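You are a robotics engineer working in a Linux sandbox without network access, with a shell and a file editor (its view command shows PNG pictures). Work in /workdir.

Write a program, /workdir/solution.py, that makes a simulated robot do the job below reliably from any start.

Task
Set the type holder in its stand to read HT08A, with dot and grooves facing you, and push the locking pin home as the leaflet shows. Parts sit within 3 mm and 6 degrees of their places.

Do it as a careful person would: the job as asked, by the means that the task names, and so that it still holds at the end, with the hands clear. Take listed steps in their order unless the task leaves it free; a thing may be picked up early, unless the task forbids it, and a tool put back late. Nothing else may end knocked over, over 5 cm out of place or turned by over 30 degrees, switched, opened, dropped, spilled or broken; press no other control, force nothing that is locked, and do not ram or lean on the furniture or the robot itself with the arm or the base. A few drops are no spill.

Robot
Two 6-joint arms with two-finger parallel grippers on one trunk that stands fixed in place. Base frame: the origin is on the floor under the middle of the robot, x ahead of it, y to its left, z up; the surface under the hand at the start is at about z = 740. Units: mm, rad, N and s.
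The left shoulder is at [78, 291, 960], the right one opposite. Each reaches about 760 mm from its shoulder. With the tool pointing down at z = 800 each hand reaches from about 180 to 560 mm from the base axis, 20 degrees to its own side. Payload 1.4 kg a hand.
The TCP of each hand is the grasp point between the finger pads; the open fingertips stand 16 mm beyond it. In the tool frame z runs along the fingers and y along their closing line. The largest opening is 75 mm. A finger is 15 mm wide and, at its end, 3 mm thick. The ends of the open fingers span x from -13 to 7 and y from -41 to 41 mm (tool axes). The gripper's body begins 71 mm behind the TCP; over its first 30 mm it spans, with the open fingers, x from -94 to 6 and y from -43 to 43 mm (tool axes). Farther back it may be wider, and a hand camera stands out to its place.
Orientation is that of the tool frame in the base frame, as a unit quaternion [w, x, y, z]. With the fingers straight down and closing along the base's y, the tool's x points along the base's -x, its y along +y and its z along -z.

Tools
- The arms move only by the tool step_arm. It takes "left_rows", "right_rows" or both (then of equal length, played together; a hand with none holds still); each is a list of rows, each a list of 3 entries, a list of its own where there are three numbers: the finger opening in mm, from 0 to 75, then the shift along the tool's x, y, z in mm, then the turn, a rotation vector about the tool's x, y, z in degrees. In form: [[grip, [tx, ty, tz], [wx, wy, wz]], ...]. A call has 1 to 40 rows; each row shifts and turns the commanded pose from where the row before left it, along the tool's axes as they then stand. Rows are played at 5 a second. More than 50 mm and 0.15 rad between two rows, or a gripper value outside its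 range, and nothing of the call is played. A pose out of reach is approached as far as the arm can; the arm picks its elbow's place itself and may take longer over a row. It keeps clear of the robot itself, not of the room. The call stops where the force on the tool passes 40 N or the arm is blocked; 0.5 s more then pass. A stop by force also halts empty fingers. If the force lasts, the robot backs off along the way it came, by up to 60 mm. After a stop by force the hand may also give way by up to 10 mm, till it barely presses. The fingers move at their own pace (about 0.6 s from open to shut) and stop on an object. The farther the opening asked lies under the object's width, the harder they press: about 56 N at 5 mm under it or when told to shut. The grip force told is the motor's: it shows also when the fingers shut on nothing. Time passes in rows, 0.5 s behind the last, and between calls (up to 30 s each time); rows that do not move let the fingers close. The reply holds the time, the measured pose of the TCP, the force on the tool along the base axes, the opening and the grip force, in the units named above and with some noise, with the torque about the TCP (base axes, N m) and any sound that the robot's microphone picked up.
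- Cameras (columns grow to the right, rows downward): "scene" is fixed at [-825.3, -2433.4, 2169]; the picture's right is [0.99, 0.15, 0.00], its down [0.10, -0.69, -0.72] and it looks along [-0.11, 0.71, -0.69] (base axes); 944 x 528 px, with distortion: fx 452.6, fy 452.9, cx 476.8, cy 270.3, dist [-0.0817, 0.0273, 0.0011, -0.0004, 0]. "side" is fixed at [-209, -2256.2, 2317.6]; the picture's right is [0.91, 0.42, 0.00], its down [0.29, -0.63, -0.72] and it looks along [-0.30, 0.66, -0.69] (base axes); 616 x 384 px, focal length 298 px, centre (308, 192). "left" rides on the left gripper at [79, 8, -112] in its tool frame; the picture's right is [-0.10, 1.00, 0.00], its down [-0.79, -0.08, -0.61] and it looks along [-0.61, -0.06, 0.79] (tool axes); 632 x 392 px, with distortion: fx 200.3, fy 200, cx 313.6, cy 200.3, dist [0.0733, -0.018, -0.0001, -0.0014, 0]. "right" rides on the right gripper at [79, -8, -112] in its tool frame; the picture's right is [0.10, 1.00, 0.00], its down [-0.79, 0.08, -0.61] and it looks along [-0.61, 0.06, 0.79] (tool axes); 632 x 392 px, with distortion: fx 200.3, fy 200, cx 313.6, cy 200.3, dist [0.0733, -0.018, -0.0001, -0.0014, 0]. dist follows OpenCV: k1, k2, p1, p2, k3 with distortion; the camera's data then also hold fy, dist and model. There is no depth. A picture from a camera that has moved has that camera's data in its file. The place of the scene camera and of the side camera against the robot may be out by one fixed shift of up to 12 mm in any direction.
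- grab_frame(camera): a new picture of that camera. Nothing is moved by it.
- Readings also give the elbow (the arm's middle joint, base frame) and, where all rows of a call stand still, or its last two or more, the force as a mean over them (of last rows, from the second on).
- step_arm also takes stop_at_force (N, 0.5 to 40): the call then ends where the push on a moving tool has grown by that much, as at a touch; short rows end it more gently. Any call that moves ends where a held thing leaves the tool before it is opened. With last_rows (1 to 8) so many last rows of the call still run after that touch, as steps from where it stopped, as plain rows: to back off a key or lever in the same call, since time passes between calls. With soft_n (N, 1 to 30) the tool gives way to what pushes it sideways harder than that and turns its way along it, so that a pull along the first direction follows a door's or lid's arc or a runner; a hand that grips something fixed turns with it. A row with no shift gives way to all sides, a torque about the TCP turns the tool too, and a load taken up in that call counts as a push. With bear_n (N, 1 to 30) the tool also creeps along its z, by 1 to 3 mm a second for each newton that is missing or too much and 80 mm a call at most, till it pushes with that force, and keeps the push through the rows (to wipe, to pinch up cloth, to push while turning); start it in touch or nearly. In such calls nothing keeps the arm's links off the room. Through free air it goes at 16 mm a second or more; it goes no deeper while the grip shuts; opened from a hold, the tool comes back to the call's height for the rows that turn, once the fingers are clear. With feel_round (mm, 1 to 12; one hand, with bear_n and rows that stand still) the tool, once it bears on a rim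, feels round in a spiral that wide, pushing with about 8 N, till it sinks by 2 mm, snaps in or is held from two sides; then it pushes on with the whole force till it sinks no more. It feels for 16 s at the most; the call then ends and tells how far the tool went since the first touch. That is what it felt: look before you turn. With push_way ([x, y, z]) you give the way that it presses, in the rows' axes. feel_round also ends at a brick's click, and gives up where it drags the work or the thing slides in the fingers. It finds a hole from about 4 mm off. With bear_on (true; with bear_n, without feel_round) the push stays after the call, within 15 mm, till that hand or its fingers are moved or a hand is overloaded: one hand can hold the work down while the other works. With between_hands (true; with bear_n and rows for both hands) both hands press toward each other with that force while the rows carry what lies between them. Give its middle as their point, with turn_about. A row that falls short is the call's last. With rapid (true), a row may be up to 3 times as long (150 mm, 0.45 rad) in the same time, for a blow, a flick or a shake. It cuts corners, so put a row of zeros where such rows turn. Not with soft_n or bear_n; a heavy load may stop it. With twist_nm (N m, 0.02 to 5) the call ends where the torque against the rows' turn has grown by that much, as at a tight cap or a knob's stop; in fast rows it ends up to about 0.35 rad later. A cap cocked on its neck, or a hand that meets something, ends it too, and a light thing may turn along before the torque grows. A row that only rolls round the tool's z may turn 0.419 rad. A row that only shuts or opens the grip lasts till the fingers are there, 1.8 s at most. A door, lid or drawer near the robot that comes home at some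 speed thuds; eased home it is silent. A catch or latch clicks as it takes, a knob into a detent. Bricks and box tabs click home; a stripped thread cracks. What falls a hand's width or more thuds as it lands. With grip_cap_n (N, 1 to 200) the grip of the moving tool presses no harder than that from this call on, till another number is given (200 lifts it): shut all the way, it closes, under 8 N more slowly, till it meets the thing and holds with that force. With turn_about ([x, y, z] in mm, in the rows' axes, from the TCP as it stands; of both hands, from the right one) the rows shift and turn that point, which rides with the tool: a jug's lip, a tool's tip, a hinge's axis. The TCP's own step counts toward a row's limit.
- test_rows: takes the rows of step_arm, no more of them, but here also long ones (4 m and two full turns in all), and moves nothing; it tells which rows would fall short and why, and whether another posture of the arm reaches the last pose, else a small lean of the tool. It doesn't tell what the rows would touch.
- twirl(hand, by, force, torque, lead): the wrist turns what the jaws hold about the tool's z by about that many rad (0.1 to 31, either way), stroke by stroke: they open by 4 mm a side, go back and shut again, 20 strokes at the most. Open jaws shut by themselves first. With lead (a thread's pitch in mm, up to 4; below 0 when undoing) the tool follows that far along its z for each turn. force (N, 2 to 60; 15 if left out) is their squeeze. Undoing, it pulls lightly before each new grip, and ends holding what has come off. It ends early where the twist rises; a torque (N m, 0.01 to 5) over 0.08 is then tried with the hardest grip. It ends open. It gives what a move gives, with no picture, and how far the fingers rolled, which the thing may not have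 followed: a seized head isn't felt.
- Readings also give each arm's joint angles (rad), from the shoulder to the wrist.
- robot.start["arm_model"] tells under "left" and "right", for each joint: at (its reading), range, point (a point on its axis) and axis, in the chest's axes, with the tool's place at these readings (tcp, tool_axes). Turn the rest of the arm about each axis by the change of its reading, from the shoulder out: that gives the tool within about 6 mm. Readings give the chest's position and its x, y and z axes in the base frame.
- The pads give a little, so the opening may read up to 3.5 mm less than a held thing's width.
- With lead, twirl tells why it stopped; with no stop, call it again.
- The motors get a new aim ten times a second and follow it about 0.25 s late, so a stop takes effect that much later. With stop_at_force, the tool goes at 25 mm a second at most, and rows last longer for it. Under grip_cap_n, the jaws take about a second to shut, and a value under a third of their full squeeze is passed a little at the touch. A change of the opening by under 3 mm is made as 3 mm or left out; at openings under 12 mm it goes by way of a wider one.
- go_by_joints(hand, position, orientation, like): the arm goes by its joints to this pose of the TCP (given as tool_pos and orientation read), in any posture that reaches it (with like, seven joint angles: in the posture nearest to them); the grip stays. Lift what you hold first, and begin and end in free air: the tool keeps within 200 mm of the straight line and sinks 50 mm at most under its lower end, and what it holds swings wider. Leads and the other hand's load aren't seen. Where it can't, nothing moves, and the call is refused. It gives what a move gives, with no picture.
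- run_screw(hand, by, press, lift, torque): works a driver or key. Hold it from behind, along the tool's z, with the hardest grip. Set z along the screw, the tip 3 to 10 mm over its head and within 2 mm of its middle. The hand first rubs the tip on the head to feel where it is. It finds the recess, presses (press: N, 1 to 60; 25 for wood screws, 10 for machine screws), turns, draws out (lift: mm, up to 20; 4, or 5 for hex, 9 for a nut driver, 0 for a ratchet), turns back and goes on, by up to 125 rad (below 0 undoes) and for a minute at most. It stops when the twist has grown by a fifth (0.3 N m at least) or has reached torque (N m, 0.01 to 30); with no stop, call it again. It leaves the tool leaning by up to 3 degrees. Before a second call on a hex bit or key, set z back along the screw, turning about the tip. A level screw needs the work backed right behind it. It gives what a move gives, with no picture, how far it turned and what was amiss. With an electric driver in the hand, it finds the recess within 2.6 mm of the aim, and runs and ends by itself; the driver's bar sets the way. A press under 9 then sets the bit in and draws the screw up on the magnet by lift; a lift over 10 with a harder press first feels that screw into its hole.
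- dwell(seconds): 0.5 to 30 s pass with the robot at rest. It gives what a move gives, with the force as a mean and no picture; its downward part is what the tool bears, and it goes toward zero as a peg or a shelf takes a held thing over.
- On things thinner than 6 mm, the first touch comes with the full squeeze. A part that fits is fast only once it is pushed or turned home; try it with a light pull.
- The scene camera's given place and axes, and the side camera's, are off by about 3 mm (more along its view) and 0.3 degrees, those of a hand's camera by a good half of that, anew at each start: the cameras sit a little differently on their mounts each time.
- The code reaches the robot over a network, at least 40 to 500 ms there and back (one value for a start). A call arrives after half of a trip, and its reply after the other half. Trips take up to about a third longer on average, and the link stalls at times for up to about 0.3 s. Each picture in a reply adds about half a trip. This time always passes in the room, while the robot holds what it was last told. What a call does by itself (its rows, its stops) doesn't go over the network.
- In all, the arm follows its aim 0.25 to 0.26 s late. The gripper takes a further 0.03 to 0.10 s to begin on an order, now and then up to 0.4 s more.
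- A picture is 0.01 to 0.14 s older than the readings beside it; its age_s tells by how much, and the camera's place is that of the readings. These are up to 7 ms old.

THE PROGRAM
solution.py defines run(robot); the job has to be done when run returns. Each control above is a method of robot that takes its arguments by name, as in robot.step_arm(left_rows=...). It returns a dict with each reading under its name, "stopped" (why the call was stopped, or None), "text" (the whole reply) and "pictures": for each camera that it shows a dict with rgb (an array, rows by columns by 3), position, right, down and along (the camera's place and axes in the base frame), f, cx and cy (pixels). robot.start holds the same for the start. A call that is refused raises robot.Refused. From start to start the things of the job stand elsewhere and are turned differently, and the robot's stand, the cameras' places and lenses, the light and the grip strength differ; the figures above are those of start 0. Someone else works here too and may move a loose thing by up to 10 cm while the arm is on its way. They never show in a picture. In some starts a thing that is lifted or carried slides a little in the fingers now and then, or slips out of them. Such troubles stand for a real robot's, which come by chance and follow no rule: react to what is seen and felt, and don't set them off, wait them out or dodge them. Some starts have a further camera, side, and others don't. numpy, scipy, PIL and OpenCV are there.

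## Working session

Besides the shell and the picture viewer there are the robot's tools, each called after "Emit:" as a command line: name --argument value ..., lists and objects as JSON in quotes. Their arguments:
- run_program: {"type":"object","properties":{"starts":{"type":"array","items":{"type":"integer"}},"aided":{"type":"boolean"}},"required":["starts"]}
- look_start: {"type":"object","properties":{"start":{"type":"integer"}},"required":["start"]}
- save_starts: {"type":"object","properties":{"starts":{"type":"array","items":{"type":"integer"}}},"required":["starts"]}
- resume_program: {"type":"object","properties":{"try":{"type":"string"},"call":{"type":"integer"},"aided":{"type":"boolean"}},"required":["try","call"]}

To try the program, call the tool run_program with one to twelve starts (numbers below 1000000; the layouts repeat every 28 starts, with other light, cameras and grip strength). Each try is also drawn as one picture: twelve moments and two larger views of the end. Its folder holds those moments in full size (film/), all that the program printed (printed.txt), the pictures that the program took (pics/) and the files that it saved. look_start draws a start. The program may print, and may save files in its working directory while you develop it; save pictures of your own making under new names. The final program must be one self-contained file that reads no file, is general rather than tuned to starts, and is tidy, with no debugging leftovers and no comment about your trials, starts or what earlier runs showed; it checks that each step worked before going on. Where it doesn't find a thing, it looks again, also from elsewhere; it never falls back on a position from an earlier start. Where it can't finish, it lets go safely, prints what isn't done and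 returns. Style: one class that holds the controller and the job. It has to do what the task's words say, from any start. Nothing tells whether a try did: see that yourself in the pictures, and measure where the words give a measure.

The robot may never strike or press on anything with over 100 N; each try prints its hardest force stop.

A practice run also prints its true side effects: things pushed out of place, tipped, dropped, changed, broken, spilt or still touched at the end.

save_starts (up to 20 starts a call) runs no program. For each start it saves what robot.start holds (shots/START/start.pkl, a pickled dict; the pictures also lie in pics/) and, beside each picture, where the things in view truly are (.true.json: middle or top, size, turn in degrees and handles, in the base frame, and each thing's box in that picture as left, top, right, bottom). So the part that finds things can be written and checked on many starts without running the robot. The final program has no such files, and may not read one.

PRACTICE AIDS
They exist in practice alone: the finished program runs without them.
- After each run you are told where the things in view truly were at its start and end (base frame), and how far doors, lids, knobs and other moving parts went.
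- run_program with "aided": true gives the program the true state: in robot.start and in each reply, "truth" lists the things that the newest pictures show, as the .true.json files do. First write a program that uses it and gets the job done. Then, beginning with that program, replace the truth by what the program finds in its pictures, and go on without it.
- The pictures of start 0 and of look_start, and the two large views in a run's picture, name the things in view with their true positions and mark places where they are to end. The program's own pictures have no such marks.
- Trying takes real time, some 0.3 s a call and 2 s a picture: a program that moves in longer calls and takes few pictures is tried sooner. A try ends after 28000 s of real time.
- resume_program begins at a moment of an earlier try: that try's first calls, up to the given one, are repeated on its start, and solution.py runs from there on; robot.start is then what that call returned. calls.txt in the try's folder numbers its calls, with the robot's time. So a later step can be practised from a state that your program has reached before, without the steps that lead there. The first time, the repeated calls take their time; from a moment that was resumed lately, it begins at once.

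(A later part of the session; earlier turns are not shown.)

```bash
cd /workdir; cat src/d_shape.py src/e_room.py
```

```text
# ---------------------------------------------------------------- the parts' shapes
# Seen from the front, x runs to the right, y to the back and z up. An edge sample holds its
# point, its direction, the normals of its two faces and, if known, the way to its darker side.

TYPE_HALF = np.array([7.0, 7.0, 21.5])
HEAD_HALF = np.array([47.0, 13.5, 13.5])
SHANK_RADIUS, HOLDER_HEIGHT = 9.0, 67.0
SLOT_PITCH, SLOT_HALF, SLOT_DEPTH = 17.1, 7.3, 20.0
PIN_HOLE = np.array([47.0, -8.0, -10.7])
PIN_SHAFT, PIN_HEAD, PIN_HEAD_RADIUS = 90.0, 18.0, 7.0
PLATE, SEAT, RAILS = 7.6, 48.5, 53.0


def edge(a, b, first, second, dark=(0, 0, 0), gap=2.5):
    a, b = np.array(a, float), np.array(b, float)
    length = norm(b - a)
    count = max(1, round((length - 2) / gap))
    along = 1 + (np.arange(count) + 0.5) * (length - 2) / count
    return np.array([[a + unit(b - a) * t, unit(b - a), first, second, dark] for t in along])


def box_edges(low, high, skip=(), dark=False, gap=2.5):
    """The edges of a box but those of the faces (axis, 0 for low or 1 for high) in skip."""
    corners, edges = np.array([low, high], float), []
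    for k in range(3):
        i, j = (k + 1) % 3, (k + 2) % 3
        for a, b in ((0, 0), (0, 1), (1, 0), (1, 1)):
            if (i, a) not in skip and (j, b) not in skip:
                ends = corners.copy()
                ends[:, i], ends[:, j] = corners[a, i], corners[b, j]
                first, second = np.eye(3)[i] * (2 * a - 1), np.eye(3)[j] * (2 * b - 1)
                edges.append(edge(*ends, first, second, -dark * unit(first + second), gap))
    return np.vstack(edges)


def ring(centre, normal, radius, rim=False, dark=False):
    u = unit(np.cross(normal, [0.3, 0.5, 0.8]))
    angles = np.linspace(0, 2 * np.pi, int(3 * radius), endpoint=False)
    spokes = np.outer(np.cos(angles), u) + np.outer(np.sin(angles), np.cross(normal, u))
    return np.array([[centre + radius * d, np.cross(normal, d), normal, d if rim else normal, -dark * d]
                     for d in spokes])


def make_shape(edges, boxes, rods=(), hiding=None):
    """boxes enclose the thing; the first `hiding` of them also hide what is behind them."""
    return Record(edges=np.vstack(edges), boxes=np.array(boxes, float), rods=rods,
                  radius=norm(np.abs(boxes).max(axis=(0, 1))), hiding=np.array(boxes[:hiding], float), skin=np.vstack([box_skin(*box, 7.0) for box in boxes]))


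def holder_shape():
    head = (-HEAD_HALF - [0, 0, 13.5], HEAD_HALF - [0, 0, 13.5])
    edges = [box_edges(*head, gap=3.5), ring([0, -13.5, -11], -EY, 5), ring(PIN_HOLE, EX, 4)]
    for slot in range(-2, 3):
        for out in (EX, EY, -EX, -EY):
            middle, half = slot * SLOT_PITCH * EX + SLOT_HALF * out, SLOT_HALF * np.cross(EZ, out)
            edges.append(edge(middle - half, middle + half, EZ, EZ, -out, 3.5))
    return make_shape(edges, [head, ((-9, -9, -HOLDER_HEIGHT), (9, 9, -27))],
                      [((0, 0, -62), (0, 0, -29), SHANK_RADIUS)], hiding=1)


def stand_shape():
    plate, body = ((-61.5, -36.5, 0), (61.5, 36.5, PLATE)), ((-34, -21.5, PLATE), (34, 21.5, SEAT))
    rails = [((-34, y, SEAT), (34, y + 7.5, RAILS)) for y in (-21.5, 14)]
    edges = [box_edges(*plate, [(2, 0)], gap=5), box_edges(*body, [(2, 1)], gap=4),
             ring(SEAT * EZ, EZ, 9.55, dark=True), ring([0, -21.5, 35.3], -EY, 5)]
    edges += [box_edges(*rail, [(2, 0)], gap=5) for rail in rails]
    for side in (-1, 1):
        edges += [edge([34 * side, -14, SEAT], [34 * side, 14, SEAT], side * EX, EZ, gap=4),
                  ring([50 * side, 0, PLATE + 1], EZ, 5.5)]
    bolts = [((x - 6, -6, PLATE), (x + 6, 6, PLATE + 5)) for x in (-50, 50)]
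    return make_shape(edges, [plate, body, *rails, *bolts], hiding=4)


def pin_shape():
    head = ((0, -7, -7), (PIN_HEAD, 7, 7))
    return make_shape([ring(0 * EX, -EX, 7, rim=True), ring(PIN_HEAD * EX, EX, 7, rim=True)],
                      [((0, -5, -5), (PIN_HEAD, 5, 5)), head, ((-PIN_SHAFT, -2.5, -2.5), (0, 2.5, 2.5))],
                      [((-84, 0, 0), (-1, 0, 0), 2.5), ((0, 0, 0), (PIN_HEAD, 0, 0), 7.0)], hiding=1)


TYPE = make_shape([box_edges(-TYPE_HALF, TYPE_HALF, dark=True)], [(-TYPE_HALF, TYPE_HALF)])
HOLDER, STAND, PIN = holder_shape(), stand_shape(), pin_shape()


def behind(P, eye, boxes):
    """Which points a box hides from the eye."""
    way = eye - P
    way = np.where(np.abs(way) < 1e-6, 1e-6, way)
    a, b = (boxes[:, None, 0] + 0.3 - P) / way, (boxes[:, None, 1] - 0.3 - P) / way
    enter, leave = np.minimum(a, b).max(axis=2), np.maximum(a, b).min(axis=2)
    return np.any((leave > np.maximum(enter, 0)) & (enter < 1), axis=0)


def in_sight(view, P, others):
    seen = lookup(view.clear, project(view, P)) > 0
    for other in others:
        back = inv(other.pose)
        seen &= ~behind(apply(back, P), apply(back, view.pose[:3, 3]), other.shape.hiding)
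    return seen


def facing(edges, eye):
    """Which edge samples show to the eye(s); those of a dark thing only on its outline."""
    toward = unit(eye[..., None, :] - edges[:, 0])
    first, second = np.sum(toward * edges[:, 2], axis=-1), np.sum(toward * edges[:, 3], axis=-1)
    outline_only = edges[:, 4].any(axis=1) & np.any(edges[:, 2] != edges[:, 3], axis=1)
    return np.where(outline_only, first * second < 0, np.maximum(first, second) > 0.12)


def outline(shape, pose, view, others=()):
    """Points, directions and darker sides of the edges that a view shows, in the base frame."""
    eye = apply(inv(pose), view.pose[:3, 3])
    edges = [shape.edges[facing(shape.edges, eye)]]
    for a, b, radius in shape.rods:
        axis = edge(a, b, EZ, EZ, gap=3.0)
        across = eye - a - axis[0, 1] * ((eye - a) @ axis[0, 1])
        near = min(radius / norm(across), 1)
        for side in (-1, 1):
            edges.append(axis.copy())
            edges[-1][:, 0] += radius * (near * unit(across) + side * np.sqrt(1 - near ** 2)
                                         * np.cross(axis[0, 1], unit(across)))
    edges = np.vstack(edges)
    edges = edges[~behind(edges[:, 0], eye, shape.hiding)]
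    P = apply(pose, edges[:, 0])
    seen = in_sight(view, P, others)
    return P[seen], edges[seen, 1] @ pose[:3, :3].T, edges[seen, 4] @ pose[:3, :3].T


def silhouette(view, things, grow=0):
    mask = np.zeros_like(view.clear)
    for thing in things:
        for box in thing.shape.boxes:
            fill_hull(mask, project(view, apply(thing.pose, box_skin(*box, 30.0))))
    return dilate(mask, 2 * grow + 1)


# ---------------------------------------------------------------- fitting shapes to pictures

def add_edges(view):
    """The picture's grain, and its edge directions as doubled angles, sharp and blurred."""
    view.smooth = blur(view.rgb, 0.6)
    view.grain = 3 + 3 * np.median(norm(view.smooth[:170:2, 2::2] - view.smooth[:170:2, 1:-1:2]))
    dv, du = np.gradient(view.smooth, axis=(0, 1))
    uu, vv, uv = (np.sum(a * b, axis=2) for a, b in ((du, du), (dv, dv), (du, dv)))
    power = uu + vv
    field = np.dstack([vv - uu, -2 * uv]) / (np.maximum(power, 2 * blur(power, 1.5)) + view.grain ** 2)[..., None]
    field = (field * view.clear[..., None]).astype(np.float32)
    view.fields = [field, blur(field, 1.5)]


def doubled(along):
    along = unit(along)
    return np.stack([along[..., 0] ** 2 - along[..., 1] ** 2, 2 * along[..., 0] * along[..., 1]], axis=-1)


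def outlines(things, view, others=()):
    parts = [outline(t.shape, t.pose, view, [o for o in (*things, *others) if o is not t]) for t in things]
    return [np.vstack(column) for column in zip(*parts)]


def best_offset(things, views, offsets, others=()):
    """The offset that lays the things' edges best on those of the pictures."""
    total = np.zeros(len(offsets))
    for view in views:
        P, directions, _ = outlines(things, view, others)
        if len(P):
            along = doubled(project(view, P + 0.5 * directions) - project(view, P))
            total += np.sum(sample(view.fields[0], project(view, P + offsets[:, None])) * along, axis=(1, 2))
    return offsets[np.argmax(total * (1 - 0.15 * (norm(offsets) / norm(offsets).max()) ** 2))]


def across_view(view, point, reach, step=0.7):
    """Offsets of a point at right angles to the line of sight."""
    sight = unit(point - view.pose[:3, 3])
    u = unit(np.cross(sight, view.pose[:3, 0]))
    steps = np.arange(-round(reach / step), round(reach / step) + 1) * step
    return lattice(steps, steps) @ np.array([u, np.cross(sight, u)])


def find_edges(view, P, directions, darker, reach):
    """For each sample: the picture's normal, the way along it to the edge, the edge's weight."""
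    uv = project(view, P)
    along = unit(project(view, P + 0.5 * directions) - uv)
    normal = along[:, ::-1] * [-1, 1]
    steps = np.arange(-reach - 1, reach + 1.01, 0.5)
    across = uv[:, None] + normal[:, None] * steps[:, None]
    profile = sum(sample(view.smooth, across + k * along[:, None], cv2.INTER_CUBIC) for k in (-0.7, 0.7)) / 2
    slope = profile[:, 2:] - profile[:, :-2]
    sense = np.sign(np.sum((project(view, P + darker) - uv) * normal, axis=1))[:, None]
    strength = np.where(darker.any(axis=1)[:, None], np.maximum(-sense * slope.sum(axis=2), 0) / 1.7, norm(slope))
    inner, steps = strength[:, 1:-1], steps[2:-2]
    peaks = (inner >= strength[:, :-2]) & (inner > strength[:, 2:])
    merit = peaks * inner / (inner + 2 * view.grain) * np.exp(-(steps / reach) ** 2)
    best, rows = merit.argmax(axis=1), np.arange(len(P))
    peak = strength[rows, best + 1]
    offset = steps[best] + np.clip(0.5 * peak_offset(strength[rows, best], peak, strength[rows, best + 2]), -0.3, 0.3)
    return normal, offset, (merit.max(axis=1) > 0) * peak ** 2 / (peak ** 2 + view.grain ** 2)


def spread(move, degrees, axes=np.eye(4)):
    """The information matrix of a pose known within so many mm and degrees along some axes."""
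    R = np.kron(np.eye(2), axes[:3, :3])
    return R @ np.diag(1 / np.r_[np.ones(3) * move, np.ones(3) * np.radians(degrees)] ** 2) @ R.T


LOOSE, RESTING = spread(10, 12), spread((10, 10, 0.5), (0.3, 0.3, 12))


def fit(things, views, prior=LOOSE, start=(0, 0, 0), reaches=(4, 3, 2, 2, 1.5, 1.5), others=(), wobble=0.5):
    """The twist that lays things, moved as one, on the pictures' edges; the share and number of edge samples.

    wobble is the expected shift (pixels) of each picture as a whole."""
    x, agreement = np.r_[start, 0.0, 0.0, 0.0], 0.0
    for reach in reaches:
        H, g = prior, -prior @ x
        moved = twisted(things[0].pose, x)
        placed = [Record(shape=t.shape, pose=moved @ inv(things[0].pose) @ t.pose) for t in things]
        agreeing, total = 0.0, 10.0
        for view in views:
            P, directions, darker = outlines(placed, view, others)
            if len(P) < 6:
                continue
            normal, offset, weight = find_edges(view, P, directions, darker, reach)
            agreeing, total = agreeing + np.sum(weight * np.exp(-offset ** 2)), total + len(P)
            uv = project(view, P)
            slope = np.stack([np.sum((project(view, P + 0.5 * d) - uv) * normal, axis=1) * 2 for d in np.eye(3)], 1)
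            J = np.c_[slope, np.cross(P - moved[:3, 3], slope), normal]
            weight = weight / (1 + (offset / (0.3 * reach)) ** 2) / 0.6 ** 2
            A, b = J.T @ (weight[:, None] * J), J.T @ (weight * offset)
            own = A[:6, 6:] @ np.linalg.inv(A[6:, 6:] + np.eye(2) / wobble ** 2)
            H, g = H + A[:6, :6] - own @ A[6:, :6], g + b[:6] - own @ b[6:]
        x, agreement = x + np.linalg.solve(H, g), agreeing / total
    return x, agreement, total


def refit(thing, views, prior=LOOSE, offsets=None, others=(), **options):
    start = (0, 0, 0) if offsets is None else best_offset([thing], views, offsets, others)
    x, thing.agreement, thing.samples = fit([thing], views, prior, start, others=others, **options)
    thing.pose = twisted(thing.pose, x)
    return thing


def anchor(view, things, others=()):
    """Corrects a view's place by things whose places are known; gives the share that agrees."""
    start = best_offset(things, [view], across_view(view, things[0].pose[:3, 3], 8), others)
    x, agreement, _ = fit(things, [view], spread(2, 0.4), start, (2, 2, 1.5, 1.5), others, wobble=0.01)
    view.pose = things[0].pose @ inv(twisted(things[0].pose, x)) @ view.pose
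    return agreement


# ---------------------------------------------------------------- what stands on the table

TALLEST = 835.0
CELL = 4.0
CORNER = np.array([140.0, -360.0, TABLE + 2])
GRID = (145, 215, 21)
VOXELS = (CORNER + CELL * lattice(*map(np.arange, GRID))).astype(np.float32)


def voxel_pixels(view):
    """The voxels that a view sees from near enough, and the number of the pixel of each."""
    if not hasattr(view, "voxels"):
        pose = view.pose.astype(np.float32)
        near = np.flatnonzero(norm(VOXELS - pose[:3, 3]) < 520)
        u, v = np.round(project(Record(lens=view.lens, pose=pose), VOXELS[near])).astype(np.int32).T
        inside = (u >= 0) & (u < view.lens.size[0]) & (v >= 0) & (v < view.lens.size[1])
        near, pixels = near[inside].astype(np.int32), (v * view.lens.size[0] + u)[inside]
        shown = view.clear.ravel()[pixels] > 0
        view.voxels = near[shown], pixels[shown]
    return view.voxels


def vote(views, known=()):
    """For each kind of pixel, in how many views each voxel lies on it."""
    votes = np.zeros((8, len(VOXELS)), np.uint8)
    for view in views:
        voxels, pixels = voxel_pixels(view)
        kinds = np.where(silhouette(view, known, 2) & (view.kinds != BARE), KNOWN, view.kinds)
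        votes[kinds.ravel()[pixels], voxels] += 1
    return votes.reshape((8,) + GRID).astype(np.float32)


def at_voxels(volume, P, order=0):
    index = np.moveaxis((P - CORNER) / CELL, -1, 0)
    return ndimage.map_coordinates(volume, index, order=order, mode="nearest")


def hull(votes):
    """The share of the views that don't see through each voxel, and the table's extent."""
    seen = votes.sum(axis=0)
    through = votes[BARE] + votes[WOOD] * (VOXELS[:, 2].reshape(GRID) > TABLE + 18) + 0.3 * votes[KNOWN]
    solid = 1 - through / (seen - 0.7 * votes[KNOWN] + 1e-3)
    bare = erode((votes[BARE][..., 0] > 0.5 * seen[..., 0]) | (votes[WOOD][..., 4] > 0.5 * seen[..., 4]), 3)
    labels = ndimage.label(bare)[0]
    bare = np.pad(labels == np.bincount(labels[labels > 0], minlength=2).argmax(), 20)
    closed = ndimage.distance_transform_edt(ndimage.distance_transform_edt(~bare) < 14) > 12
    return solid, ndimage.binary_fill_holes(closed)[20:-20, 20:-20]


def inside_things(things, margin):
    inside = np.zeros(len(VOXELS), bool)
    for thing in things:
        near = np.flatnonzero(norm(VOXELS - thing.pose[:3, 3].astype(np.float32)) < thing.shape.radius + margin)
        inside[near] |= box_distance(apply(inv(thing.pose), VOXELS[near]), thing.shape.boxes) < margin
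    return inside.reshape(GRID)


# ---------------------------------------------------------------- searching for the parts

def edge_score(edges, poses, views, level):
    """How well the edges lie on those of the pictures at each pose."""
    poses, edges = poses.astype(np.float32), edges.astype(np.float32)
    total, count = np.zeros(len(poses)), np.zeros(len(poses))
    for view in views:
        near = np.flatnonzero(lookup(view.clear, project(view, poses[:, :3, 3]))
                              * (norm(poses[:, :3, 3] - view.pose[:3, 3]) < 450))
        if len(near):
            seen = inv(view.pose).astype(np.float32) @ poses[near]
            uv = to_pixels(view.lens, apply(seen, edges[:, 0]))
            along = doubled(to_pixels(view.lens, apply(seen, edges[:, 0] + edges[:, 1])) - uv)
            shown = facing(edges, -np.einsum("nji,nj->ni", seen[:, :3, :3], seen[:, :3, 3])) * lookup(view.clear, uv)
            total[near] += np.sum(np.sum(sample(view.fields[level], uv) * along, axis=2) * shown, axis=1)
            count[near] += shown.sum(axis=1)
    return total / (count + 0.4 * len(edges))


def distinct(poses, scores, count, reach, gap):
    """The best poses that differ by gap at the points in reach."""
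    order = np.argsort(-scores)[:200 * count]
    marks, kept = apply(poses[order], reach).reshape(len(order), -1), []
    open_ = np.ones(len(order), bool)
    while open_.any() and len(kept) < count:
        kept.append(open_.argmax())
        open_ &= norm(marks - marks[kept[-1]]) > gap
    return poses[order[kept]]


def climb(edges, poses, views, rounds, turning=(1, 1, 1), tries=40):
    """Shakes each pose towards a better score, by (mm, degrees, blur level) a round."""
    random = np.random.default_rng(0)
    for move, degrees, level in rounds:
        x = random.normal(size=(len(poses), tries, 6)) * np.r_[[move] * 3, np.radians(degrees) * np.array(turning)]
        x[:, 0] = 0
        shaken = np.repeat(poses[:, None], tries, axis=1)
        shaken[..., :3, 3] += x[..., :3]
        shaken[..., :3, :3] = (Rotation.from_rotvec(x[..., 3:].reshape(-1, 3)).as_matrix()
                               .reshape(x.shape[:2] + (3, 3)) @ shaken[..., :3, :3])
        scores = edge_score(edges, shaken.reshape(-1, 4, 4), views, level).reshape(-1, tries)
        poses = shaken[np.arange(len(poses)), scores.argmax(axis=1)]
    return poses, scores.max(axis=1)


def pointing(step, lowest=0, highest=90):
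    """Frames whose x axes cover a band of the sphere, with their y axes level."""
    return np.concatenate([rz(np.linspace(0, 360, max(1, round(360 * np.cos(np.radians(up)) / step)), endpoint=False))
                           @ ry(-up) for up in np.arange(lowest, highest + 1, step)])


def views_of(views, point, reach=450):
    return [view for view in views
            if norm(view.pose[:3, 3] - point) < reach and lookup(view.clear, project(view, point[None]))[0]]


def best_fit(shape, poses, views, prior=LOOSE, others=()):
    fits = [refit(Record(shape=shape, pose=pose), views_of(views, pose[:3, 3]), prior, others=others,
                  reaches=(3, 2, 2, 1.5, 1.5)) for pose in poses]
    return max(fits, key=lambda thing: (thing.agreement - 0.33) * np.sqrt(thing.samples), default=None)


def find_stand(views, solid, extent):
    places = shift(*VOXELS.reshape(GRID + (3,))[extent, 0, :2].T, TABLE) @ rz(-90)
    body = lattice((-26, 0, 26), (-14, 14), (20, 40))
    places = places[np.sum(at_voxels(solid, apply(places, body)) < 0.6, axis=1) < 2]
    poses = (places[:, None] @ rz(np.arange(-24, 25, 6))).reshape(-1, 4, 4)
    poses = distinct(poses, edge_score(STAND.edges[::6], poses, views, 1), 8, np.zeros((1, 3)), 10)
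    poses, scores = climb(STAND.edges[::2], poses, views, [(1.5, 2, 1), (1, 1, 0), (0.5, 0.5, 0)], (0, 0, 1))
    return best_fit(STAND, poses[np.argsort(-scores)[:3]], views, spread(3, (0.2, 0.2, 5)))


def line_field(views, where):
    """For each voxel a matrix T, such that d T d tells how well the views show an edge along d."""
    field, count = np.zeros((len(VOXELS), 3, 3), np.float32), np.full(len(VOXELS), 1, np.float32)
    for view in views:
        voxels = voxel_pixels(view)[0]
        voxels = voxels[where.ravel()[voxels]]
        uv = project(view, VOXELS[voxels])
        J = np.stack([project(view, VOXELS[voxels] + d) - uv for d in np.eye(3)], axis=2)
        J /= norm(J.reshape(-1, 6))[:, None, None] / np.sqrt(2) + 1e-6
        c, s = sample(view.fields[1], uv).T
        field[voxels] += np.swapaxes(J, 1, 2) @ np.moveaxis([[c, s], [s, -c]], 2, 0) @ J
        count[voxels] += 1
    return field.reshape(-1, 9) / count[:, None]


def voxel_steps(P):
    return np.round(P / CELL).astype(int) @ [GRID[1] * GRID[2], GRID[2], 1]


def red_dot(pose, views, others):
    """Evidence that the holder's dot is where this pose has it; below 0 if it is seen not to be."""
    dot, evidence = apply(pose, lattice((-2, 2), [-13.5], (-13, -9))), 0.0
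    for view in views:
        toward = view.pose[:3, 3] - dot[0]
        weight = np.clip(-2 * unit(toward) @ pose[:3, 1] - 0.3, 0, 1) * in_sight(view, dot, others).all()
        warm = sample(view.hue[..., 0], project(view, np.vstack([dot, dot + 14 * pose[:3, 0], dot - 14 * pose[:3, 0]])))
        evidence += weight * (norm(toward) < 450) * np.clip(4 * (warm[:4].mean() - np.median(warm[4:])) - 0.8, -0.5, 1)
    return evidence


def turn_to_dot(holder, views, others):
    poses = [holder.pose, holder.pose @ rz(180)]
    evidence = [red_dot(pose, views, others) for pose in poses]
    holder.pose, holder.sure = poses[np.argmax(evidence)], abs(evidence[0] - evidence[1]) > 0.45
    return holder


def find_holder(views, solid, extent, others):
    solid = np.clip((solid - 0.5) / 0.3, 0, 1) * ~inside_things(others, 1) * extent[..., None]
    core = ndimage.uniform_filter(solid, 5)
    field = line_field(views, ndimage.maximum_filter(core, 9) > 0.5)
    core = core.ravel()
    centres = np.flatnonzero((core > 0.55) & (VOXELS[:, 2] > TABLE + 11) & (VOXELS[:, 2] < TABLE + 68))
    rolls, rails = rx(np.arange(0, 90, 15)), lattice(np.linspace(-40, 40, 7), (-13.5, 13.5), (-13.5, 13.5))
    poses, merits = [np.zeros((0, 4, 4))], []
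    for axis in pointing(7):
        d = axis[:3, 0]
        full = centres[(np.abs(VOXELS[centres, 2] - TABLE - 45) < 41 - 40 * d[2]) | (d[2] > 0.9)]
        full = full[core.take(full[:, None] + voxel_steps(np.outer((-34, -17, 17, 34), d)), mode="clip").min(axis=1) > 0.5]
        lines = field @ np.outer(d, d).ravel().astype(np.float32)
        merit = lines.take(full[:, None, None] + voxel_steps(apply(axis @ rolls, rails)), mode="clip").mean(axis=2)
        order = np.argsort(-merit.max(axis=1))
        best = order[np.unique(np.round(VOXELS[full[order], :2] / 24) @ [100, 1], return_index=True)[1]]
        poses.append(shift(*VOXELS[full[best]].T) @ axis @ rolls[merit[best].argmax(axis=1)])
        merits += list(merit[best].max(axis=1))
    if not merits:
        return None
    poses, merits = np.concatenate(poses), np.array(merits)
    cells = np.round(poses[:, :2, 3] / 60) @ [100, 1]
    poses = np.concatenate([distinct(poses[cells == cell], merits[cells == cell], 4, np.outer((-40, 40), EX), 16)
                            for cell in np.unique(cells) if merits[cells == cell].max() > 0.45 * merits.max()])
    prism = box_edges(-HEAD_HALF, HEAD_HALF, gap=13)
    poses, scores = climb(prism, poses, views, [(2, 4, 1), (1.5, 3, 1), (1, 2, 1), (1, 2, 0), (0.6, 1, 0)])
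    poses = distinct(poses, scores, 20, np.outer((-40, 40), EX), 6)
    poses = (poses[:, None] @ rx(np.arange(0, 360, 90)) @ shift(z=13.5)).reshape(-1, 4, 4)
    poses = poses[apply(poses, HOLDER.skin)[..., 2].min(axis=1) > TABLE - 9]
    poses = poses[np.argsort(-edge_score(HOLDER.edges, poses, views, 0))[:8]]
    poses, scores = climb(HOLDER.edges[::2], poses, views, [(1.5, 1.5, 0), (0.7, 0.7, 0)])
    return turn_to_dot(best_fit(HOLDER, poses[np.argsort(-scores)[:5]], views, others=others), views, others)


def find_pin(views, votes, extent, others):
    brass = ndimage.gaussian_filter(votes[BRASS] / (votes.sum(axis=0) + 1), 0.7) * extent[..., None]
    found = []
    for _ in range(3):
        if brass.max() < 0.12:
            break
        head = VOXELS[brass.argmax()]
        brass[(norm(VOXELS - head) < 25).reshape(GRID)] = 0
        poses = shift(*head) @ pointing(3, -30, 30) @ shift(-PIN_HEAD / 2)
        rod = edge((-84, 0, 0), (-1, 0, 0), EZ, -EZ, gap=5)
        poses = poses[apply(poses, rod[:1, 0])[:, 0, 2] > TABLE - 4]
        poses = distinct(poses, edge_score(rod, poses, views, 1), 3, rod[:1, 0], 12)
        poses, _ = climb(rod, poses, views, [(1.5, 1.5, 1), (1, 1, 1)])
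        found.append(best_fit(PIN, poses, views, others=others))
    return max(found, key=lambda thing: thing.agreement, default=None)


def darkness(thing, views, others=()):
    """How black a type is inside its outline, and how much lighter just outside."""
    inner, outer = [np.zeros(0)], [np.zeros(0)]
    for view in views:
        P, _, darker = outline(TYPE, thing.pose, view, others)
        for values, depth in ((inner, 3.5), (outer, -4.0)):
            values.append(sample(view.shade, project(view, P + depth * darker)) - view.bright)
    inner, outer = np.concatenate(inner), np.concatenate(outer)
    return np.sum(inner < -0.8) / (len(inner) + 20), np.sum(outer - inner > 0.4) / (len(inner) + 20)


def find_types(views, votes, extent, others):
    black = votes[BLACK] / (votes.sum(axis=0) + 0.5) * extent[..., None]
    black *= ~inside_things(others, 0)
    peaks = ndimage.gaussian_filter(black, 1)
    core, found = ndimage.gaussian_filter(black, 0.6), []
    axes = pointing(15) @ ry(90)
    steps = np.arange(-2, 3) * 2.5
    shell = np.array([(15 * np.cos(a), 15 * np.sin(a), z) for z in (-12, 0, 12) for a in np.arange(6) + 0.5])
    for _ in range(30):
        if peaks.max() < 0.4:
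            break
        seed = VOXELS[peaks.argmax()]
        poses = (shift(*(seed + lattice(steps, steps, steps)[::2]).T)[:, None, None] @ axes[:, None]
                 @ shift(z=np.arange(-16, 17, 4))).reshape(-1, 4, 4)
        line = apply(poses, np.outer(np.linspace(-17, 17, 5), EZ))
        fill = at_voxels(core, line, 1).mean(axis=1) - (line[..., 2].min(axis=1) < TABLE + 2)
        poses, fill = poses[np.argsort(-fill)[:2000]], np.sort(fill)[::-1][:2000]
        poses = distinct(poses, fill - 0.5 * at_voxels(core, apply(poses, shell), 1).mean(axis=1), 4,
                         np.outer((-20, 20), EZ), 8)
        near = views_of(views, seed)
        poses, scores = climb(TYPE.edges[::3], (poses[:, None] @ rz((0, 30, 60))).reshape(-1, 4, 4), near,
                              [(1.5, 5, 1), (1, 4, 0), (0.7, 3, 0)], tries=25)
        thing = best_fit(TYPE, poses[np.argsort(-scores)[:3]], near, others=[*others, *found])
        thing.dark = darkness(thing, near, [*others, *found])
        thing.peak = peaks.max()
        peaks[(norm(VOXELS - seed) < 12).reshape(GRID)] = 0
        found.append(thing)
        peaks[inside_things([thing], 6)] = 0
    return found
```

```bash
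cd /workdir; cat src/m_ctrl.py; cat dev/dbg.py dev/tmp2.py dev/xi.py dev/exp.py
```

```text
# ---------------------------------------------------------------- the robot and its job

STIFFNESS = np.array([300, 380, 340, 23, 27, 20.0])  # N m / rad
FRICTION = np.radians([0.06, 0.28, 0.14, 0.38, 0.40, 0.42])
PARKED = {"left": leaning(310, 370, 950), "right": leaning(310, -370, 950)}
SURVEY = {"left": [(260, 290, 900, -10, 0, -30), (360, 320, 900, -80, -5, -15), (520, 290, 890, -100, -15, 10),
                   (540, 180, 900, -120, -5, 30), (350, 100, 910, -130, -30, 20), (490, 40, 890, -130, 10, 5),
                   (230, 70, 930, 0, 15, 20), (510, 30, 900, 70, -25, -25), (470, 340, 890, 80, 20, 10),
                   (280, 220, 900, 110, -25, 15), (270, 260, 950, 80, 5, -35)],
          "right": [(350, -200, 900, -90, -30, 15), (230, -10, 950, -20, 20, 25), (440, -220, 890, -80, 25, -5),
                    (420, 60, 900, -40, -25, 10), (280, -90, 900, 100, -25, -5), (520, 30, 900, 120, -20, -25),
                    (430, -210, 890, 100, 35, 5), (540, -130, 920, 130, 0, -30), (240, -210, 960, 90, 30, -5)]}


class Trouble(Exception):
    """A step that did not work."""


def other_hand(hand):
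    return HANDS[hand == "left"]


class TypeSetter:
    """Drives both arms and does the job."""

    def __init__(self, robot):
        self.robot = robot
        self.reply = robot.start
        self.views, self.things, self.room = [], [], None
        self.arms = {hand: arm_geometry(robot.start["arm_model"][hand]) for hand in HANDS}
        for hand, arm in self.arms.items():
            picture = robot.start["pictures"][hand]
            tool = robot.start["arm_model"][hand]
            arm.aim = axes_frame(tool["tool_axes"], np.array(tool["tcp"]) + SHOULDER_Z * EZ)
            arm.mount = inv(arm.aim) @ camera_pose(picture)
            arm.lens = lens_of(picture)
            arm.q = arm.goal = solve_joints(arm, arm.aim)[0]
            arm.errors, arm.lag, arm.slack, arm.trim = np.zeros(24), np.zeros(6), np.zeros(6), np.zeros(6)
            arm.grip, arm.hue, arm.held, arm.masks = 75.0, None, None, {}

    # ------------------------------------------------------------ readings

    def note(self, reply):
        self.reply = reply
        for hand, arm in self.arms.items():
            q = solve_joints(arm, read_pose(reply, hand))[0]
            moved = np.abs(q - arm.q) > 0.003
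            arm.lag = np.where(moved, np.sign(q - arm.q), arm.lag)
            arm.q = q
            if arm.held:
                arm.held.pose = self.tool(hand) @ arm.held.grip
        return reply

    def frames(self, hand):
        """Where the links and the tool truly are."""
        arm = self.arms[hand]
        return link_frames(arm, arm.q + joint_error(arm, gravity_load(link_frames(arm, arm.q)), arm.lag))

    def tool(self, hand):
        return self.frames(hand)[6]

    def motor_angles(self, hand, pose):
        """The joint readings at which the tool truly has this pose."""
        arm = self.arms[hand]
        q = solve_joints(arm, pose)[0]
        return q - joint_error(arm, gravity_load(link_frames(arm, q)), arm.lag)

    def opening(self, hand):
        return self.reply[hand + "_width"]

    def look(self, hand):
        arm, other = self.arms[hand], other_hand(hand)
        picture = self.robot.grab_frame(camera=hand)["pictures"][hand]
        q = solve_joints(arm, camera_pose(picture) @ inv(arm.mount))[0]
        view = Record(hand=hand, rgb=picture["rgb"], lens=arm.lens, q=q, lag=arm.lag, scatter=np.zeros(6),
                      load=gravity_load(link_frames(arm, q)), opening=self.opening(hand))
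        place_view(arm, view)
        width = round(view.opening)
        if width not in arm.masks:
            arm.masks[width] = own_hand_mask(arm.lens, arm.mount, width)
        view.clear = 1 - (arm.masks[width] | other_arm_mask(view, self.frames(other), self.opening(other)))
        add_colours(view)
        add_edges(view)
        if arm.hue is not None:
            mark_table(view, arm.hue)
        self.views.append(view)
        return view

    # ------------------------------------------------------------ room to move

    def distance(self, P, ignore=()):
        """How far points are from the table, the trunk and all that stands on the table."""
        if self.room is None:
            d = P[..., 2] - TALLEST
        else:
            d = room_distance(self.room, P)
        near = P[..., 0] < 230
        d[near] = np.minimum(d[near], box_distance(P[near], TRUNK))
        for thing in self.things:
            if not any(thing is other for other in (*ignore, *(arm.held for arm in self.arms.values()))):
                near = norm(P - thing.pose[:3, 3]) < thing.shape.radius + 40
                d[near] = np.minimum(d[near], box_distance(apply(inv(thing.pose), P[near]), thing.shape.boxes))
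        return d

    def clearance(self, hand, poses, opening=None, load=None, ignore=(), alone=False, leeway=0.04):
        """The room that an arm has at each tool pose; load holds points that ride in the tool."""
        arm, poses = self.arms[hand], np.asarray(poses)
        points, room = hand_points(round(self.opening(hand) if opening is None else opening))
        if load is not None:
            points, room = np.vstack([points, load]), np.r_[room, np.zeros(len(load))]
        q, margin = solve_joints(arm, poses)
        beads, radii = arm_beads(link_frames(arm, q))
        P, room = np.concatenate([apply(poses, points), beads[:, 5:]], axis=1), np.r_[room, radii[5:]]
        d = self.distance(P, ignore) - room
        if not alone:
            frames = self.frames(other_hand(hand))
            centres, sizes = arm_beads(frames)
            some = np.r_[0:len(points):5, len(points):len(room)]
            gap = np.minimum(box_distance(apply(inv(frames[6]), P[:, some]), HAND_OUTLINE),
                             (norm(P[:, some, None] - centres) - sizes).min(axis=2) - 20)
            d[:, some] = np.minimum(d[:, some], gap - room[some] - 10)
        return np.where(margin > leeway, d.min(axis=1), -99)

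    def load(self, hand):
        held = self.arms[hand].held
        return None if held is None else apply(held.grip, held.shape.skin)

    def joint_line(self, hand, A, B, stride=32.0):
        """Tool poses from A to B with all joints moving evenly."""
        arm = self.arms[hand]
        a, b = solve_joints(arm, np.array([A, B]))[0]
        poses = tool_pose(arm, np.linspace(a, b, 21))
        pace = max(norm(np.diff(poses[:, :3, 3], axis=0)).max() / stride,
                   angle_between(poses[1:], poses[:-1]).max() / (stride * 0.19))
        return list(tool_pose(arm, np.linspace(a, b, int(20 * pace) + 2)[1:]))

    def route(self, hand, goal):
        """Stops on a free way to the goal, or None."""
        start, load = self.tool(hand), self.load(hand)
        ends = np.array([start, goal])
        least = np.minimum(self.clearance(hand, ends, load=load, leeway=-1) - 1.5, 15)
        tried = {}

        def free(A, B):
            key = A.tobytes() + B.tobytes()
            if key not in tried:
                poses = np.array(self.joint_line(hand, A, B, 14.0))
                gone = norm(poses[:, None, :3, 3] - ends[:, :3, 3])
                need = np.minimum((least + 0.15 * gone).min(axis=1), 15)
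                tried[key] = np.all(self.clearance(hand, poses, load=load, leeway=-1) >= need)
            return tried[key]

        def above(M):
            inward = unit((self.arms[hand].links[0] - M[:3, 3]) * [1, 1, 0])
            poses = [shift(*(up * EZ + back * inward)) @ M for up in (0, 35, 70, 110, 160)
                     for back in (0, 45, -45)[:3 if up else 1]]
            return [pose for pose in poses if solve_joints(self.arms[hand], pose)[1] > 0.05]

        side = 1 if hand == "left" else -1
        hubs = [[]] + [[leaning(x, side * y, 960, -20 * side, 15)] for x, y in ((380, 220), (330, 330), (400, 80))]
        ways = [[start, A, *hub, B, goal] for hub in hubs for A in above(start) for B in above(goal)]
        ways.sort(key=lambda way: norm(np.diff(np.array(way)[:, :3, 3], axis=0)).sum() + 200 * len(way))
        for way in ways:
            if free(*way[:2]) and free(*way[-2:]) and all(free(A, B) for A, B in zip(way[1:-2], way[2:-1])):
                return way
        return None

    # ------------------------------------------------------------ motion

    def play(self, hand, aims):
        """Sends the arm's aim through these poses, one row each."""
        arm, rows = self.arms[hand], []
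        for aim in aims:
            count = int(max(norm(aim[:3, 3] - arm.aim[:3, 3]) / 45, angle_between(aim, arm.aim) / 8)) + 1
            for pose in between(arm.aim, aim, count):
                step = inv(arm.aim) @ pose
                move, turn = step[:3, 3].round(1), np.degrees(rotation_vector(step)).round(1)
                rows.append([float(arm.grip), move.tolist(), turn.tolist()])
                arm.aim = arm.aim @ frame(rotation(np.radians(turn)), move)
        for first in range(0, len(rows), 40):
            reply = self.note(self.robot.step_arm(**{hand + "_rows": rows[first:first + 40]}))
            if reply["stopped"]:
                break
        if reply["stopped"] or norm(read_pose(reply, hand)[:3, 3] - arm.aim[:3, 3]) > 45:
            arm.aim, arm.goal = read_pose(reply, hand), arm.q
            arm.slack, arm.trim = np.zeros(6), np.zeros(6)
            raise Trouble(f"the {hand} arm stopped short ({reply['stopped']})")

    def follow(self, hand, poses, force=np.zeros(3), at=np.zeros(3), hold=2):
        """Moves through poses, with leads for friction, the load and a force (one, or one per pose) at a tool point."""
        arm, aims = self.arms[hand], []
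        weight = arm.held.shape.weight if arm.held else 0.0
        for pose, push in zip(poses, np.broadcast_to(force, (len(poses), 3))):
            if solve_joints(arm, pose)[1] < -0.3:
                raise Trouble(f"a place is out of the {hand} arm's reach")
            q = self.motor_angles(hand, pose)
            arm.slack, arm.goal = np.clip(arm.slack + 2 * (q - arm.goal), -FRICTION, FRICTION), q
            frames = link_frames(arm, q)
            torque = (push @ jacobian(frames, apply(frames[6], at))[:3]
                      + weight * jacobian(frames, apply(frames[6], 15 * EZ))[2]) / 1000
            aims.append(tool_pose(arm, q + arm.slack + arm.trim + torque / STIFFNESS))
        self.play(hand, aims + aims[-1:] * hold)

    def straight(self, hand, pose, stride=12.0, **options):
        start = self.tool(hand)
        count = int(max(norm(pose[:3, 3] - start[:3, 3]), angle_between(start, pose) / 0.3) / stride) + 1
        self.follow(hand, between(start, pose, count), **options)

    def settle(self, hand, pose, within=0.9):
        arm = self.arms[hand]
        for _ in range(5):
            tool = self.tool(hand)
            if norm(tool[:3, 3] - pose[:3, 3]) < within and angle_between(tool, pose) < 0.6 * within:
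                break
            short = self.motor_angles(hand, pose) - arm.q
            arm.slack = np.clip(arm.slack + 1.5 * short, -FRICTION, FRICTION)
            arm.trim = arm.trim + 0.5 * short
            self.follow(hand, [pose], hold=1)

    def move(self, hand, goal):
        """Goes by a free way; the other arm makes room if it must."""
        way = self.route(hand, goal) if self.clearance(hand, [goal], load=self.load(hand))[0] > 0 else None
        if way is None and not self.parked(other_hand(hand)) and goal is not PARKED[hand]:
            self.park(other_hand(hand))
            way = self.route(hand, goal)
        if way is None:
            raise Trouble(f"no free way for the {hand} arm")
        self.follow(hand, [pose for A, B in zip(way, way[1:]) if A is way[0] or not np.allclose(A, B)
                           for pose in self.joint_line(hand, A, B)], hold=3)

    def parked(self, hand):
        return norm(self.tool(hand)[:3, 3] - PARKED[hand][:3, 3]) < 30

    def park(self, hand):
        if not self.parked(hand):
            self.move(hand, PARKED[hand])

    def set_grip(self, hand, opening):
        self.arms[hand].grip = opening
        self.play(hand, [self.arms[hand].aim])

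    # ------------------------------------------------------------ finding things

    def survey(self):
        """Pictures of the whole table from both hands."""
        views = []
        for hand in HANDS[::-1]:
            self.park(other_hand(hand))
            for place in SURVEY[hand]:
                self.move(hand, leaning(*place))
                views.append(self.look(hand))
        return views

    def calibrate(self, views):
        for hand, arm in self.arms.items():
            own = [view for view in views if view.hand == hand]
            arm.hue = table_hue(own)
            for view in own:
                mark_table(view, arm.hue)
        for reach, cell, sigma, step in ((16, 3, 5, 16), (8, 1.5, 1.5, 28), (4, 1.2, 0.7, 24)):
            miss = adjust_errors(self.arms, views, match_table(views, reach, cell, step), sigma)
        return miss
import sys,pickle,time,os
sys.path.insert(0,'/workdir/dev')
from sol import *
np.set_printoptions(precision=2,suppress=True,linewidth=190)
DOWN=ry(180)
class Logged:
    def __init__(s,r): s.r=r; s.start=r.start; s.log=[('start',{},r.start)]; s.Refused=r.Refused
    def __getattr__(s,n):
        def f(**kw):
            o=getattr(s.r,n)(**kw); s.log.append((n,kw,o)); return o
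        return f
    def save(s): pickle.dump(s.log,open('log.pkl','wb'))
class Fake:
    class Refused(Exception): pass
    def __init__(s,L): s.start=L[0][2]
    def grab_frame(s,camera): return s.next
def load(run):
    import glob
    d=glob.glob(f'/workdir/runs/{int(run):03d}_*')[0] if str(run).isdigit() else run
    L=pickle.load(open(d+'/log.pkl','rb'))
    if L[0][2].get('clock',0)>0: L[0]=('start',{},pickle.load(open('/workdir/shots/%d/start.pkl'%int(d.split('start')[-1]),'rb')))
    r=Fake(L); j=TypeSetter(r); j.dir=d; j.L=L
    return j
def views(j,upto=None):
    for i,(n,kw,o) in enumerate(j.L[1:],1):
        if 'clock' in o: j.note(o)
        if n=='grab_frame':
            j.robot.next=o; v=TypeSetter.look(j,kw['camera']); v.call=i; v.truth=o.get('truth')
            if upto and len(j.views)>=upto: break
    return j.views
def showcal(j):
    for h,a in j.arms.items():
        p=a.errors; print(h,'off',np.degrees(p[:6]),'mount',p[6:9],np.degrees(p[9:12]),'sag',np.degrees(p[12:18]),'back',np.degrees(p[18:]))
def grid(ims,cols=3,out='/workdir/pics/m.png'):
    ims=[np.dstack([i]*3) if i.ndim==2 else i for i in ims]
    rows=[ims[i:i+cols] for i in range(0,len(ims),cols)]
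    rows=[np.hstack([np.pad(i,((0,max(j.shape[0] for j in r)-i.shape[0]),(0,3),(0,0))) for i in r]) for r in rows if r]
    W=max(r.shape[1] for r in rows); cv2.imwrite(out,np.vstack([np.pad(r,((0,3),(0,W-r.shape[1]),(0,0))) for r in rows])[...,::-1].astype(np.uint8))
def euler(M): return Rotation.from_matrix(M[:3,:3]).as_euler('xyz',True)
def draw(v,things,size=460,pad=14,gain=1.,dots=True,centre=None,others=()):
    U=[project(v,outline(t.shape,t.pose,v,[o for o in [*things,*others] if o is not t])[0]) for t in things]
    A=project(v,np.vstack([apply(t.pose,t.shape.skin) for t in (things if centre is None else [centre])])); A=A[A[:,0]>-900]
    if not len(A): return np.zeros((size,size,3),np.uint8)
    c=(A.min(0)+A.max(0))/2;h=(A.max(0)-A.min(0)).max()/2+pad; s=size/2/h
    W=np.array([[s,0,s*(h-c[0])],[0,s,s*(h-c[1])]]);im=cv2.warpAffine(v.rgb,W,(size,size),flags=cv2.INTER_CUBIC)
    im=np.clip(255*(im/255.*gain)**(0.8 if gain>1 else 1),0,255).astype(np.uint8)
    if dots:
      for u,col in zip(U,[(0,255,0),(255,255,0),(255,0,255),(0,255,255)]*9):
        for p in u@W[:,:2].T+W[:,2]: cv2.circle(im,tuple(int(x) for x in p*16),12,col,-1,cv2.LINE_AA,4)
    return im
def thing(shape,pose): return Record(shape=shape,pose=pose)
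def seterr(j,f='/workdir/dev/err11.pkl'):
    for h,(e,hue) in pickle.load(open(f,'rb')).items(): j.arms[h].errors=e; j.arms[h].hue=hue
    return j
def ps(M): return f'{M[:3,3]} {euler(M)}'
import glob
SETS={int(d.split('start')[-1]):d for d in sorted(glob.glob('/workdir/runs/01[789]_*')) if os.path.exists(d+'/log.pkl') and os.path.getsize(d+'/log.pkl')>1e7}
NAMES={'figure eight type':'8','figure zero type':'0','type holder':'holder','locking pin':'pin',**{f'letter {c} type':c.upper() for c in 'ahtvmx'}}
def dataset(s,fresh=False):
    j=load(SETS[s]); V=views(j); f=f'/workdir/dev/ck/cal{s}.pkl'
    if fresh or not os.path.exists(f):
        t=time.time(); miss=j.calibrate(V); print(s,'cal',len(miss),np.median(miss).round(2),round(time.time()-t,1))
        pickle.dump(({h:(a.errors,a.hue) for h,a in j.arms.items()},[v.scatter for v in V]),open(f,'wb'))
    E,S=pickle.load(open(f,'rb'))
    for h,(e,hue) in E.items(): j.arms[h].errors=e; j.arms[h].hue=hue
    for v,sc in zip(V,S): v.scatter=sc; place_view(j.arms[v.hand],v); mark_table(v,j.arms[v.hand].hue)
    j.T={NAMES.get(t['name'],t['name']):t for v in V for t in v.truth}
    return j,V
PAL=np.array([(0,0,60),(200,200,200),(200,120,40),(0,0,0),(255,255,0),(255,0,0),(0,140,255),(0,200,0)],np.uint8)
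def topimg(a,lo,hi,k=2.2):
    im=cv2.applyColorMap(np.clip((a[::-1,::-1]-lo)/(hi-lo)*255,0,255).astype(np.uint8),cv2.COLORMAP_TURBO)[...,::-1]
    return cv2.resize(im,None,fx=k,fy=k,interpolation=cv2.INTER_NEAREST)
def tilt(M): return np.degrees(np.arccos(np.clip(M[2,2],-1,1)))
def nearest(j,p):
    n=min(j.T,key=lambda n:norm(np.array(j.T[n]['centre'])-p)); return n,np.round(p-j.T[n]['centre'],1)
def basics(s,fresh=False):
    j,V=dataset(s); f=f'/workdir/dev/ck/bas{s}.pkl'; W=vote(V); solid,ext=hull(W)
    if fresh or not os.path.exists(f):
        st=find_stand(V,solid,ext); H=find_holder(V,solid,ext,[st]); P=find_pin(V,W,ext,[st,H]); pickle.dump([t.pose for t in (st,H,P)],open(f,'wb'))
    B=[thing(sh,p) for sh,p in zip((STAND,HOLDER,PIN),pickle.load(open(f,'rb')))]
    return j,V,W,solid,ext,B
from dbg import *
for s in (list(map(int,sys.argv[1:])) or SETS):
    j,V,W,solid,ext,B=basics(s); t=time.time(); F=find_types(V,W,ext,B); print(s,len(F),round(time.time()-t,1)); off=None
    D=np.array([nearest(j,T.pose[:3,3])[1] for T in F[:5]]); off=np.median(D,0); bad=[]; seen=set()
    for T in F:
        n,d=nearest(j,T.pose[:3,3]-off); txt=f'{T.peak:.2f} a{T.agreement:.2f} d{T.dark[0]:.2f} c{T.dark[1]:.2f}'
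        if norm(d)<12 and len(n)==1:
            seen.add(n); tl=tilt(T.pose); tl=min(tl,180-tl)
            if T.agreement<.6 or T.dark[0]<.65 or T.dark[1]<.6 or abs(tl-j.T[n]['tilt'])>4 or abs(d[2])>2.5: print('   ',n,d,round(tl),j.T[n]['tilt'],txt)
        elif T.agreement>.4 and T.dark[0]>.4: bad.append(f'{T.pose[:3,3].round()} {txt}')
    print('    missing',set('HT08AVMX')-seen,'false',bad)
from xb import *
def insert(j,h,S,part,low,lean,depth,bias=3.,press=3.,side=2.5,name=None):
    """S: hole frame; part: the part's bottom frame in the tool; low: low point on the bottom"""
    arm=j.arms[h]; low=np.array(low,float); d=unit(low); arm.tip=apply(part,low)
    def pose(off,z,a): return S@shift(*(low+d*off+z*EZ))@frame(rotation(np.cross(EZ,d)*np.radians(a)))@shift(*-low)@inv(part)
    def where(tag):
        P=inv(S)@j.tool(h)@part; print('   ',tag,'low',apply(P,low)-low,'rot',euler(P),j.reply[h+'_ft_force']); return apply(P,low)-low
    R=S[:3,:3]; dn=R@-EZ; sd=R@d
    j.straight(h,pose(-bias,4,lean)); j.settle(h,pose(-bias,4,lean),1.0); where('hover')
    j.follow(h,between(pose(-bias,4,lean),pose(-bias,-2,lean),4),dn*press,0*dn); where('down')
    j.follow(h,between(pose(-bias,-2,lean),pose(1.5,-3.5,lean),6),dn*press+sd*side,dn*press); p=where('slid')
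    A=shift(*(R@(p*[1,1,0])))
    j.follow(h,between(A@pose(0,p[2],lean),A@pose(0,-5,0),8),dn*press+sd*side*.5,dn*press+sd*side); p=where('upright')
    A=shift(*(R@(p*[1,1,0])))
    j.follow(h,between(A@pose(0,p[2],0),A@pose(0,-depth,0),max(4,int(depth/3))),dn*press,dn*press); p=where('in')
    if name: j.truth(h,name)
    return p
from dbg import *
def run(robot):
    r=Logged(robot); j=TypeSetter(r); t0=time.time()
    try: j.survey()
    finally: r.save(); print(time.time()-t0, j.reply['clock'])
```

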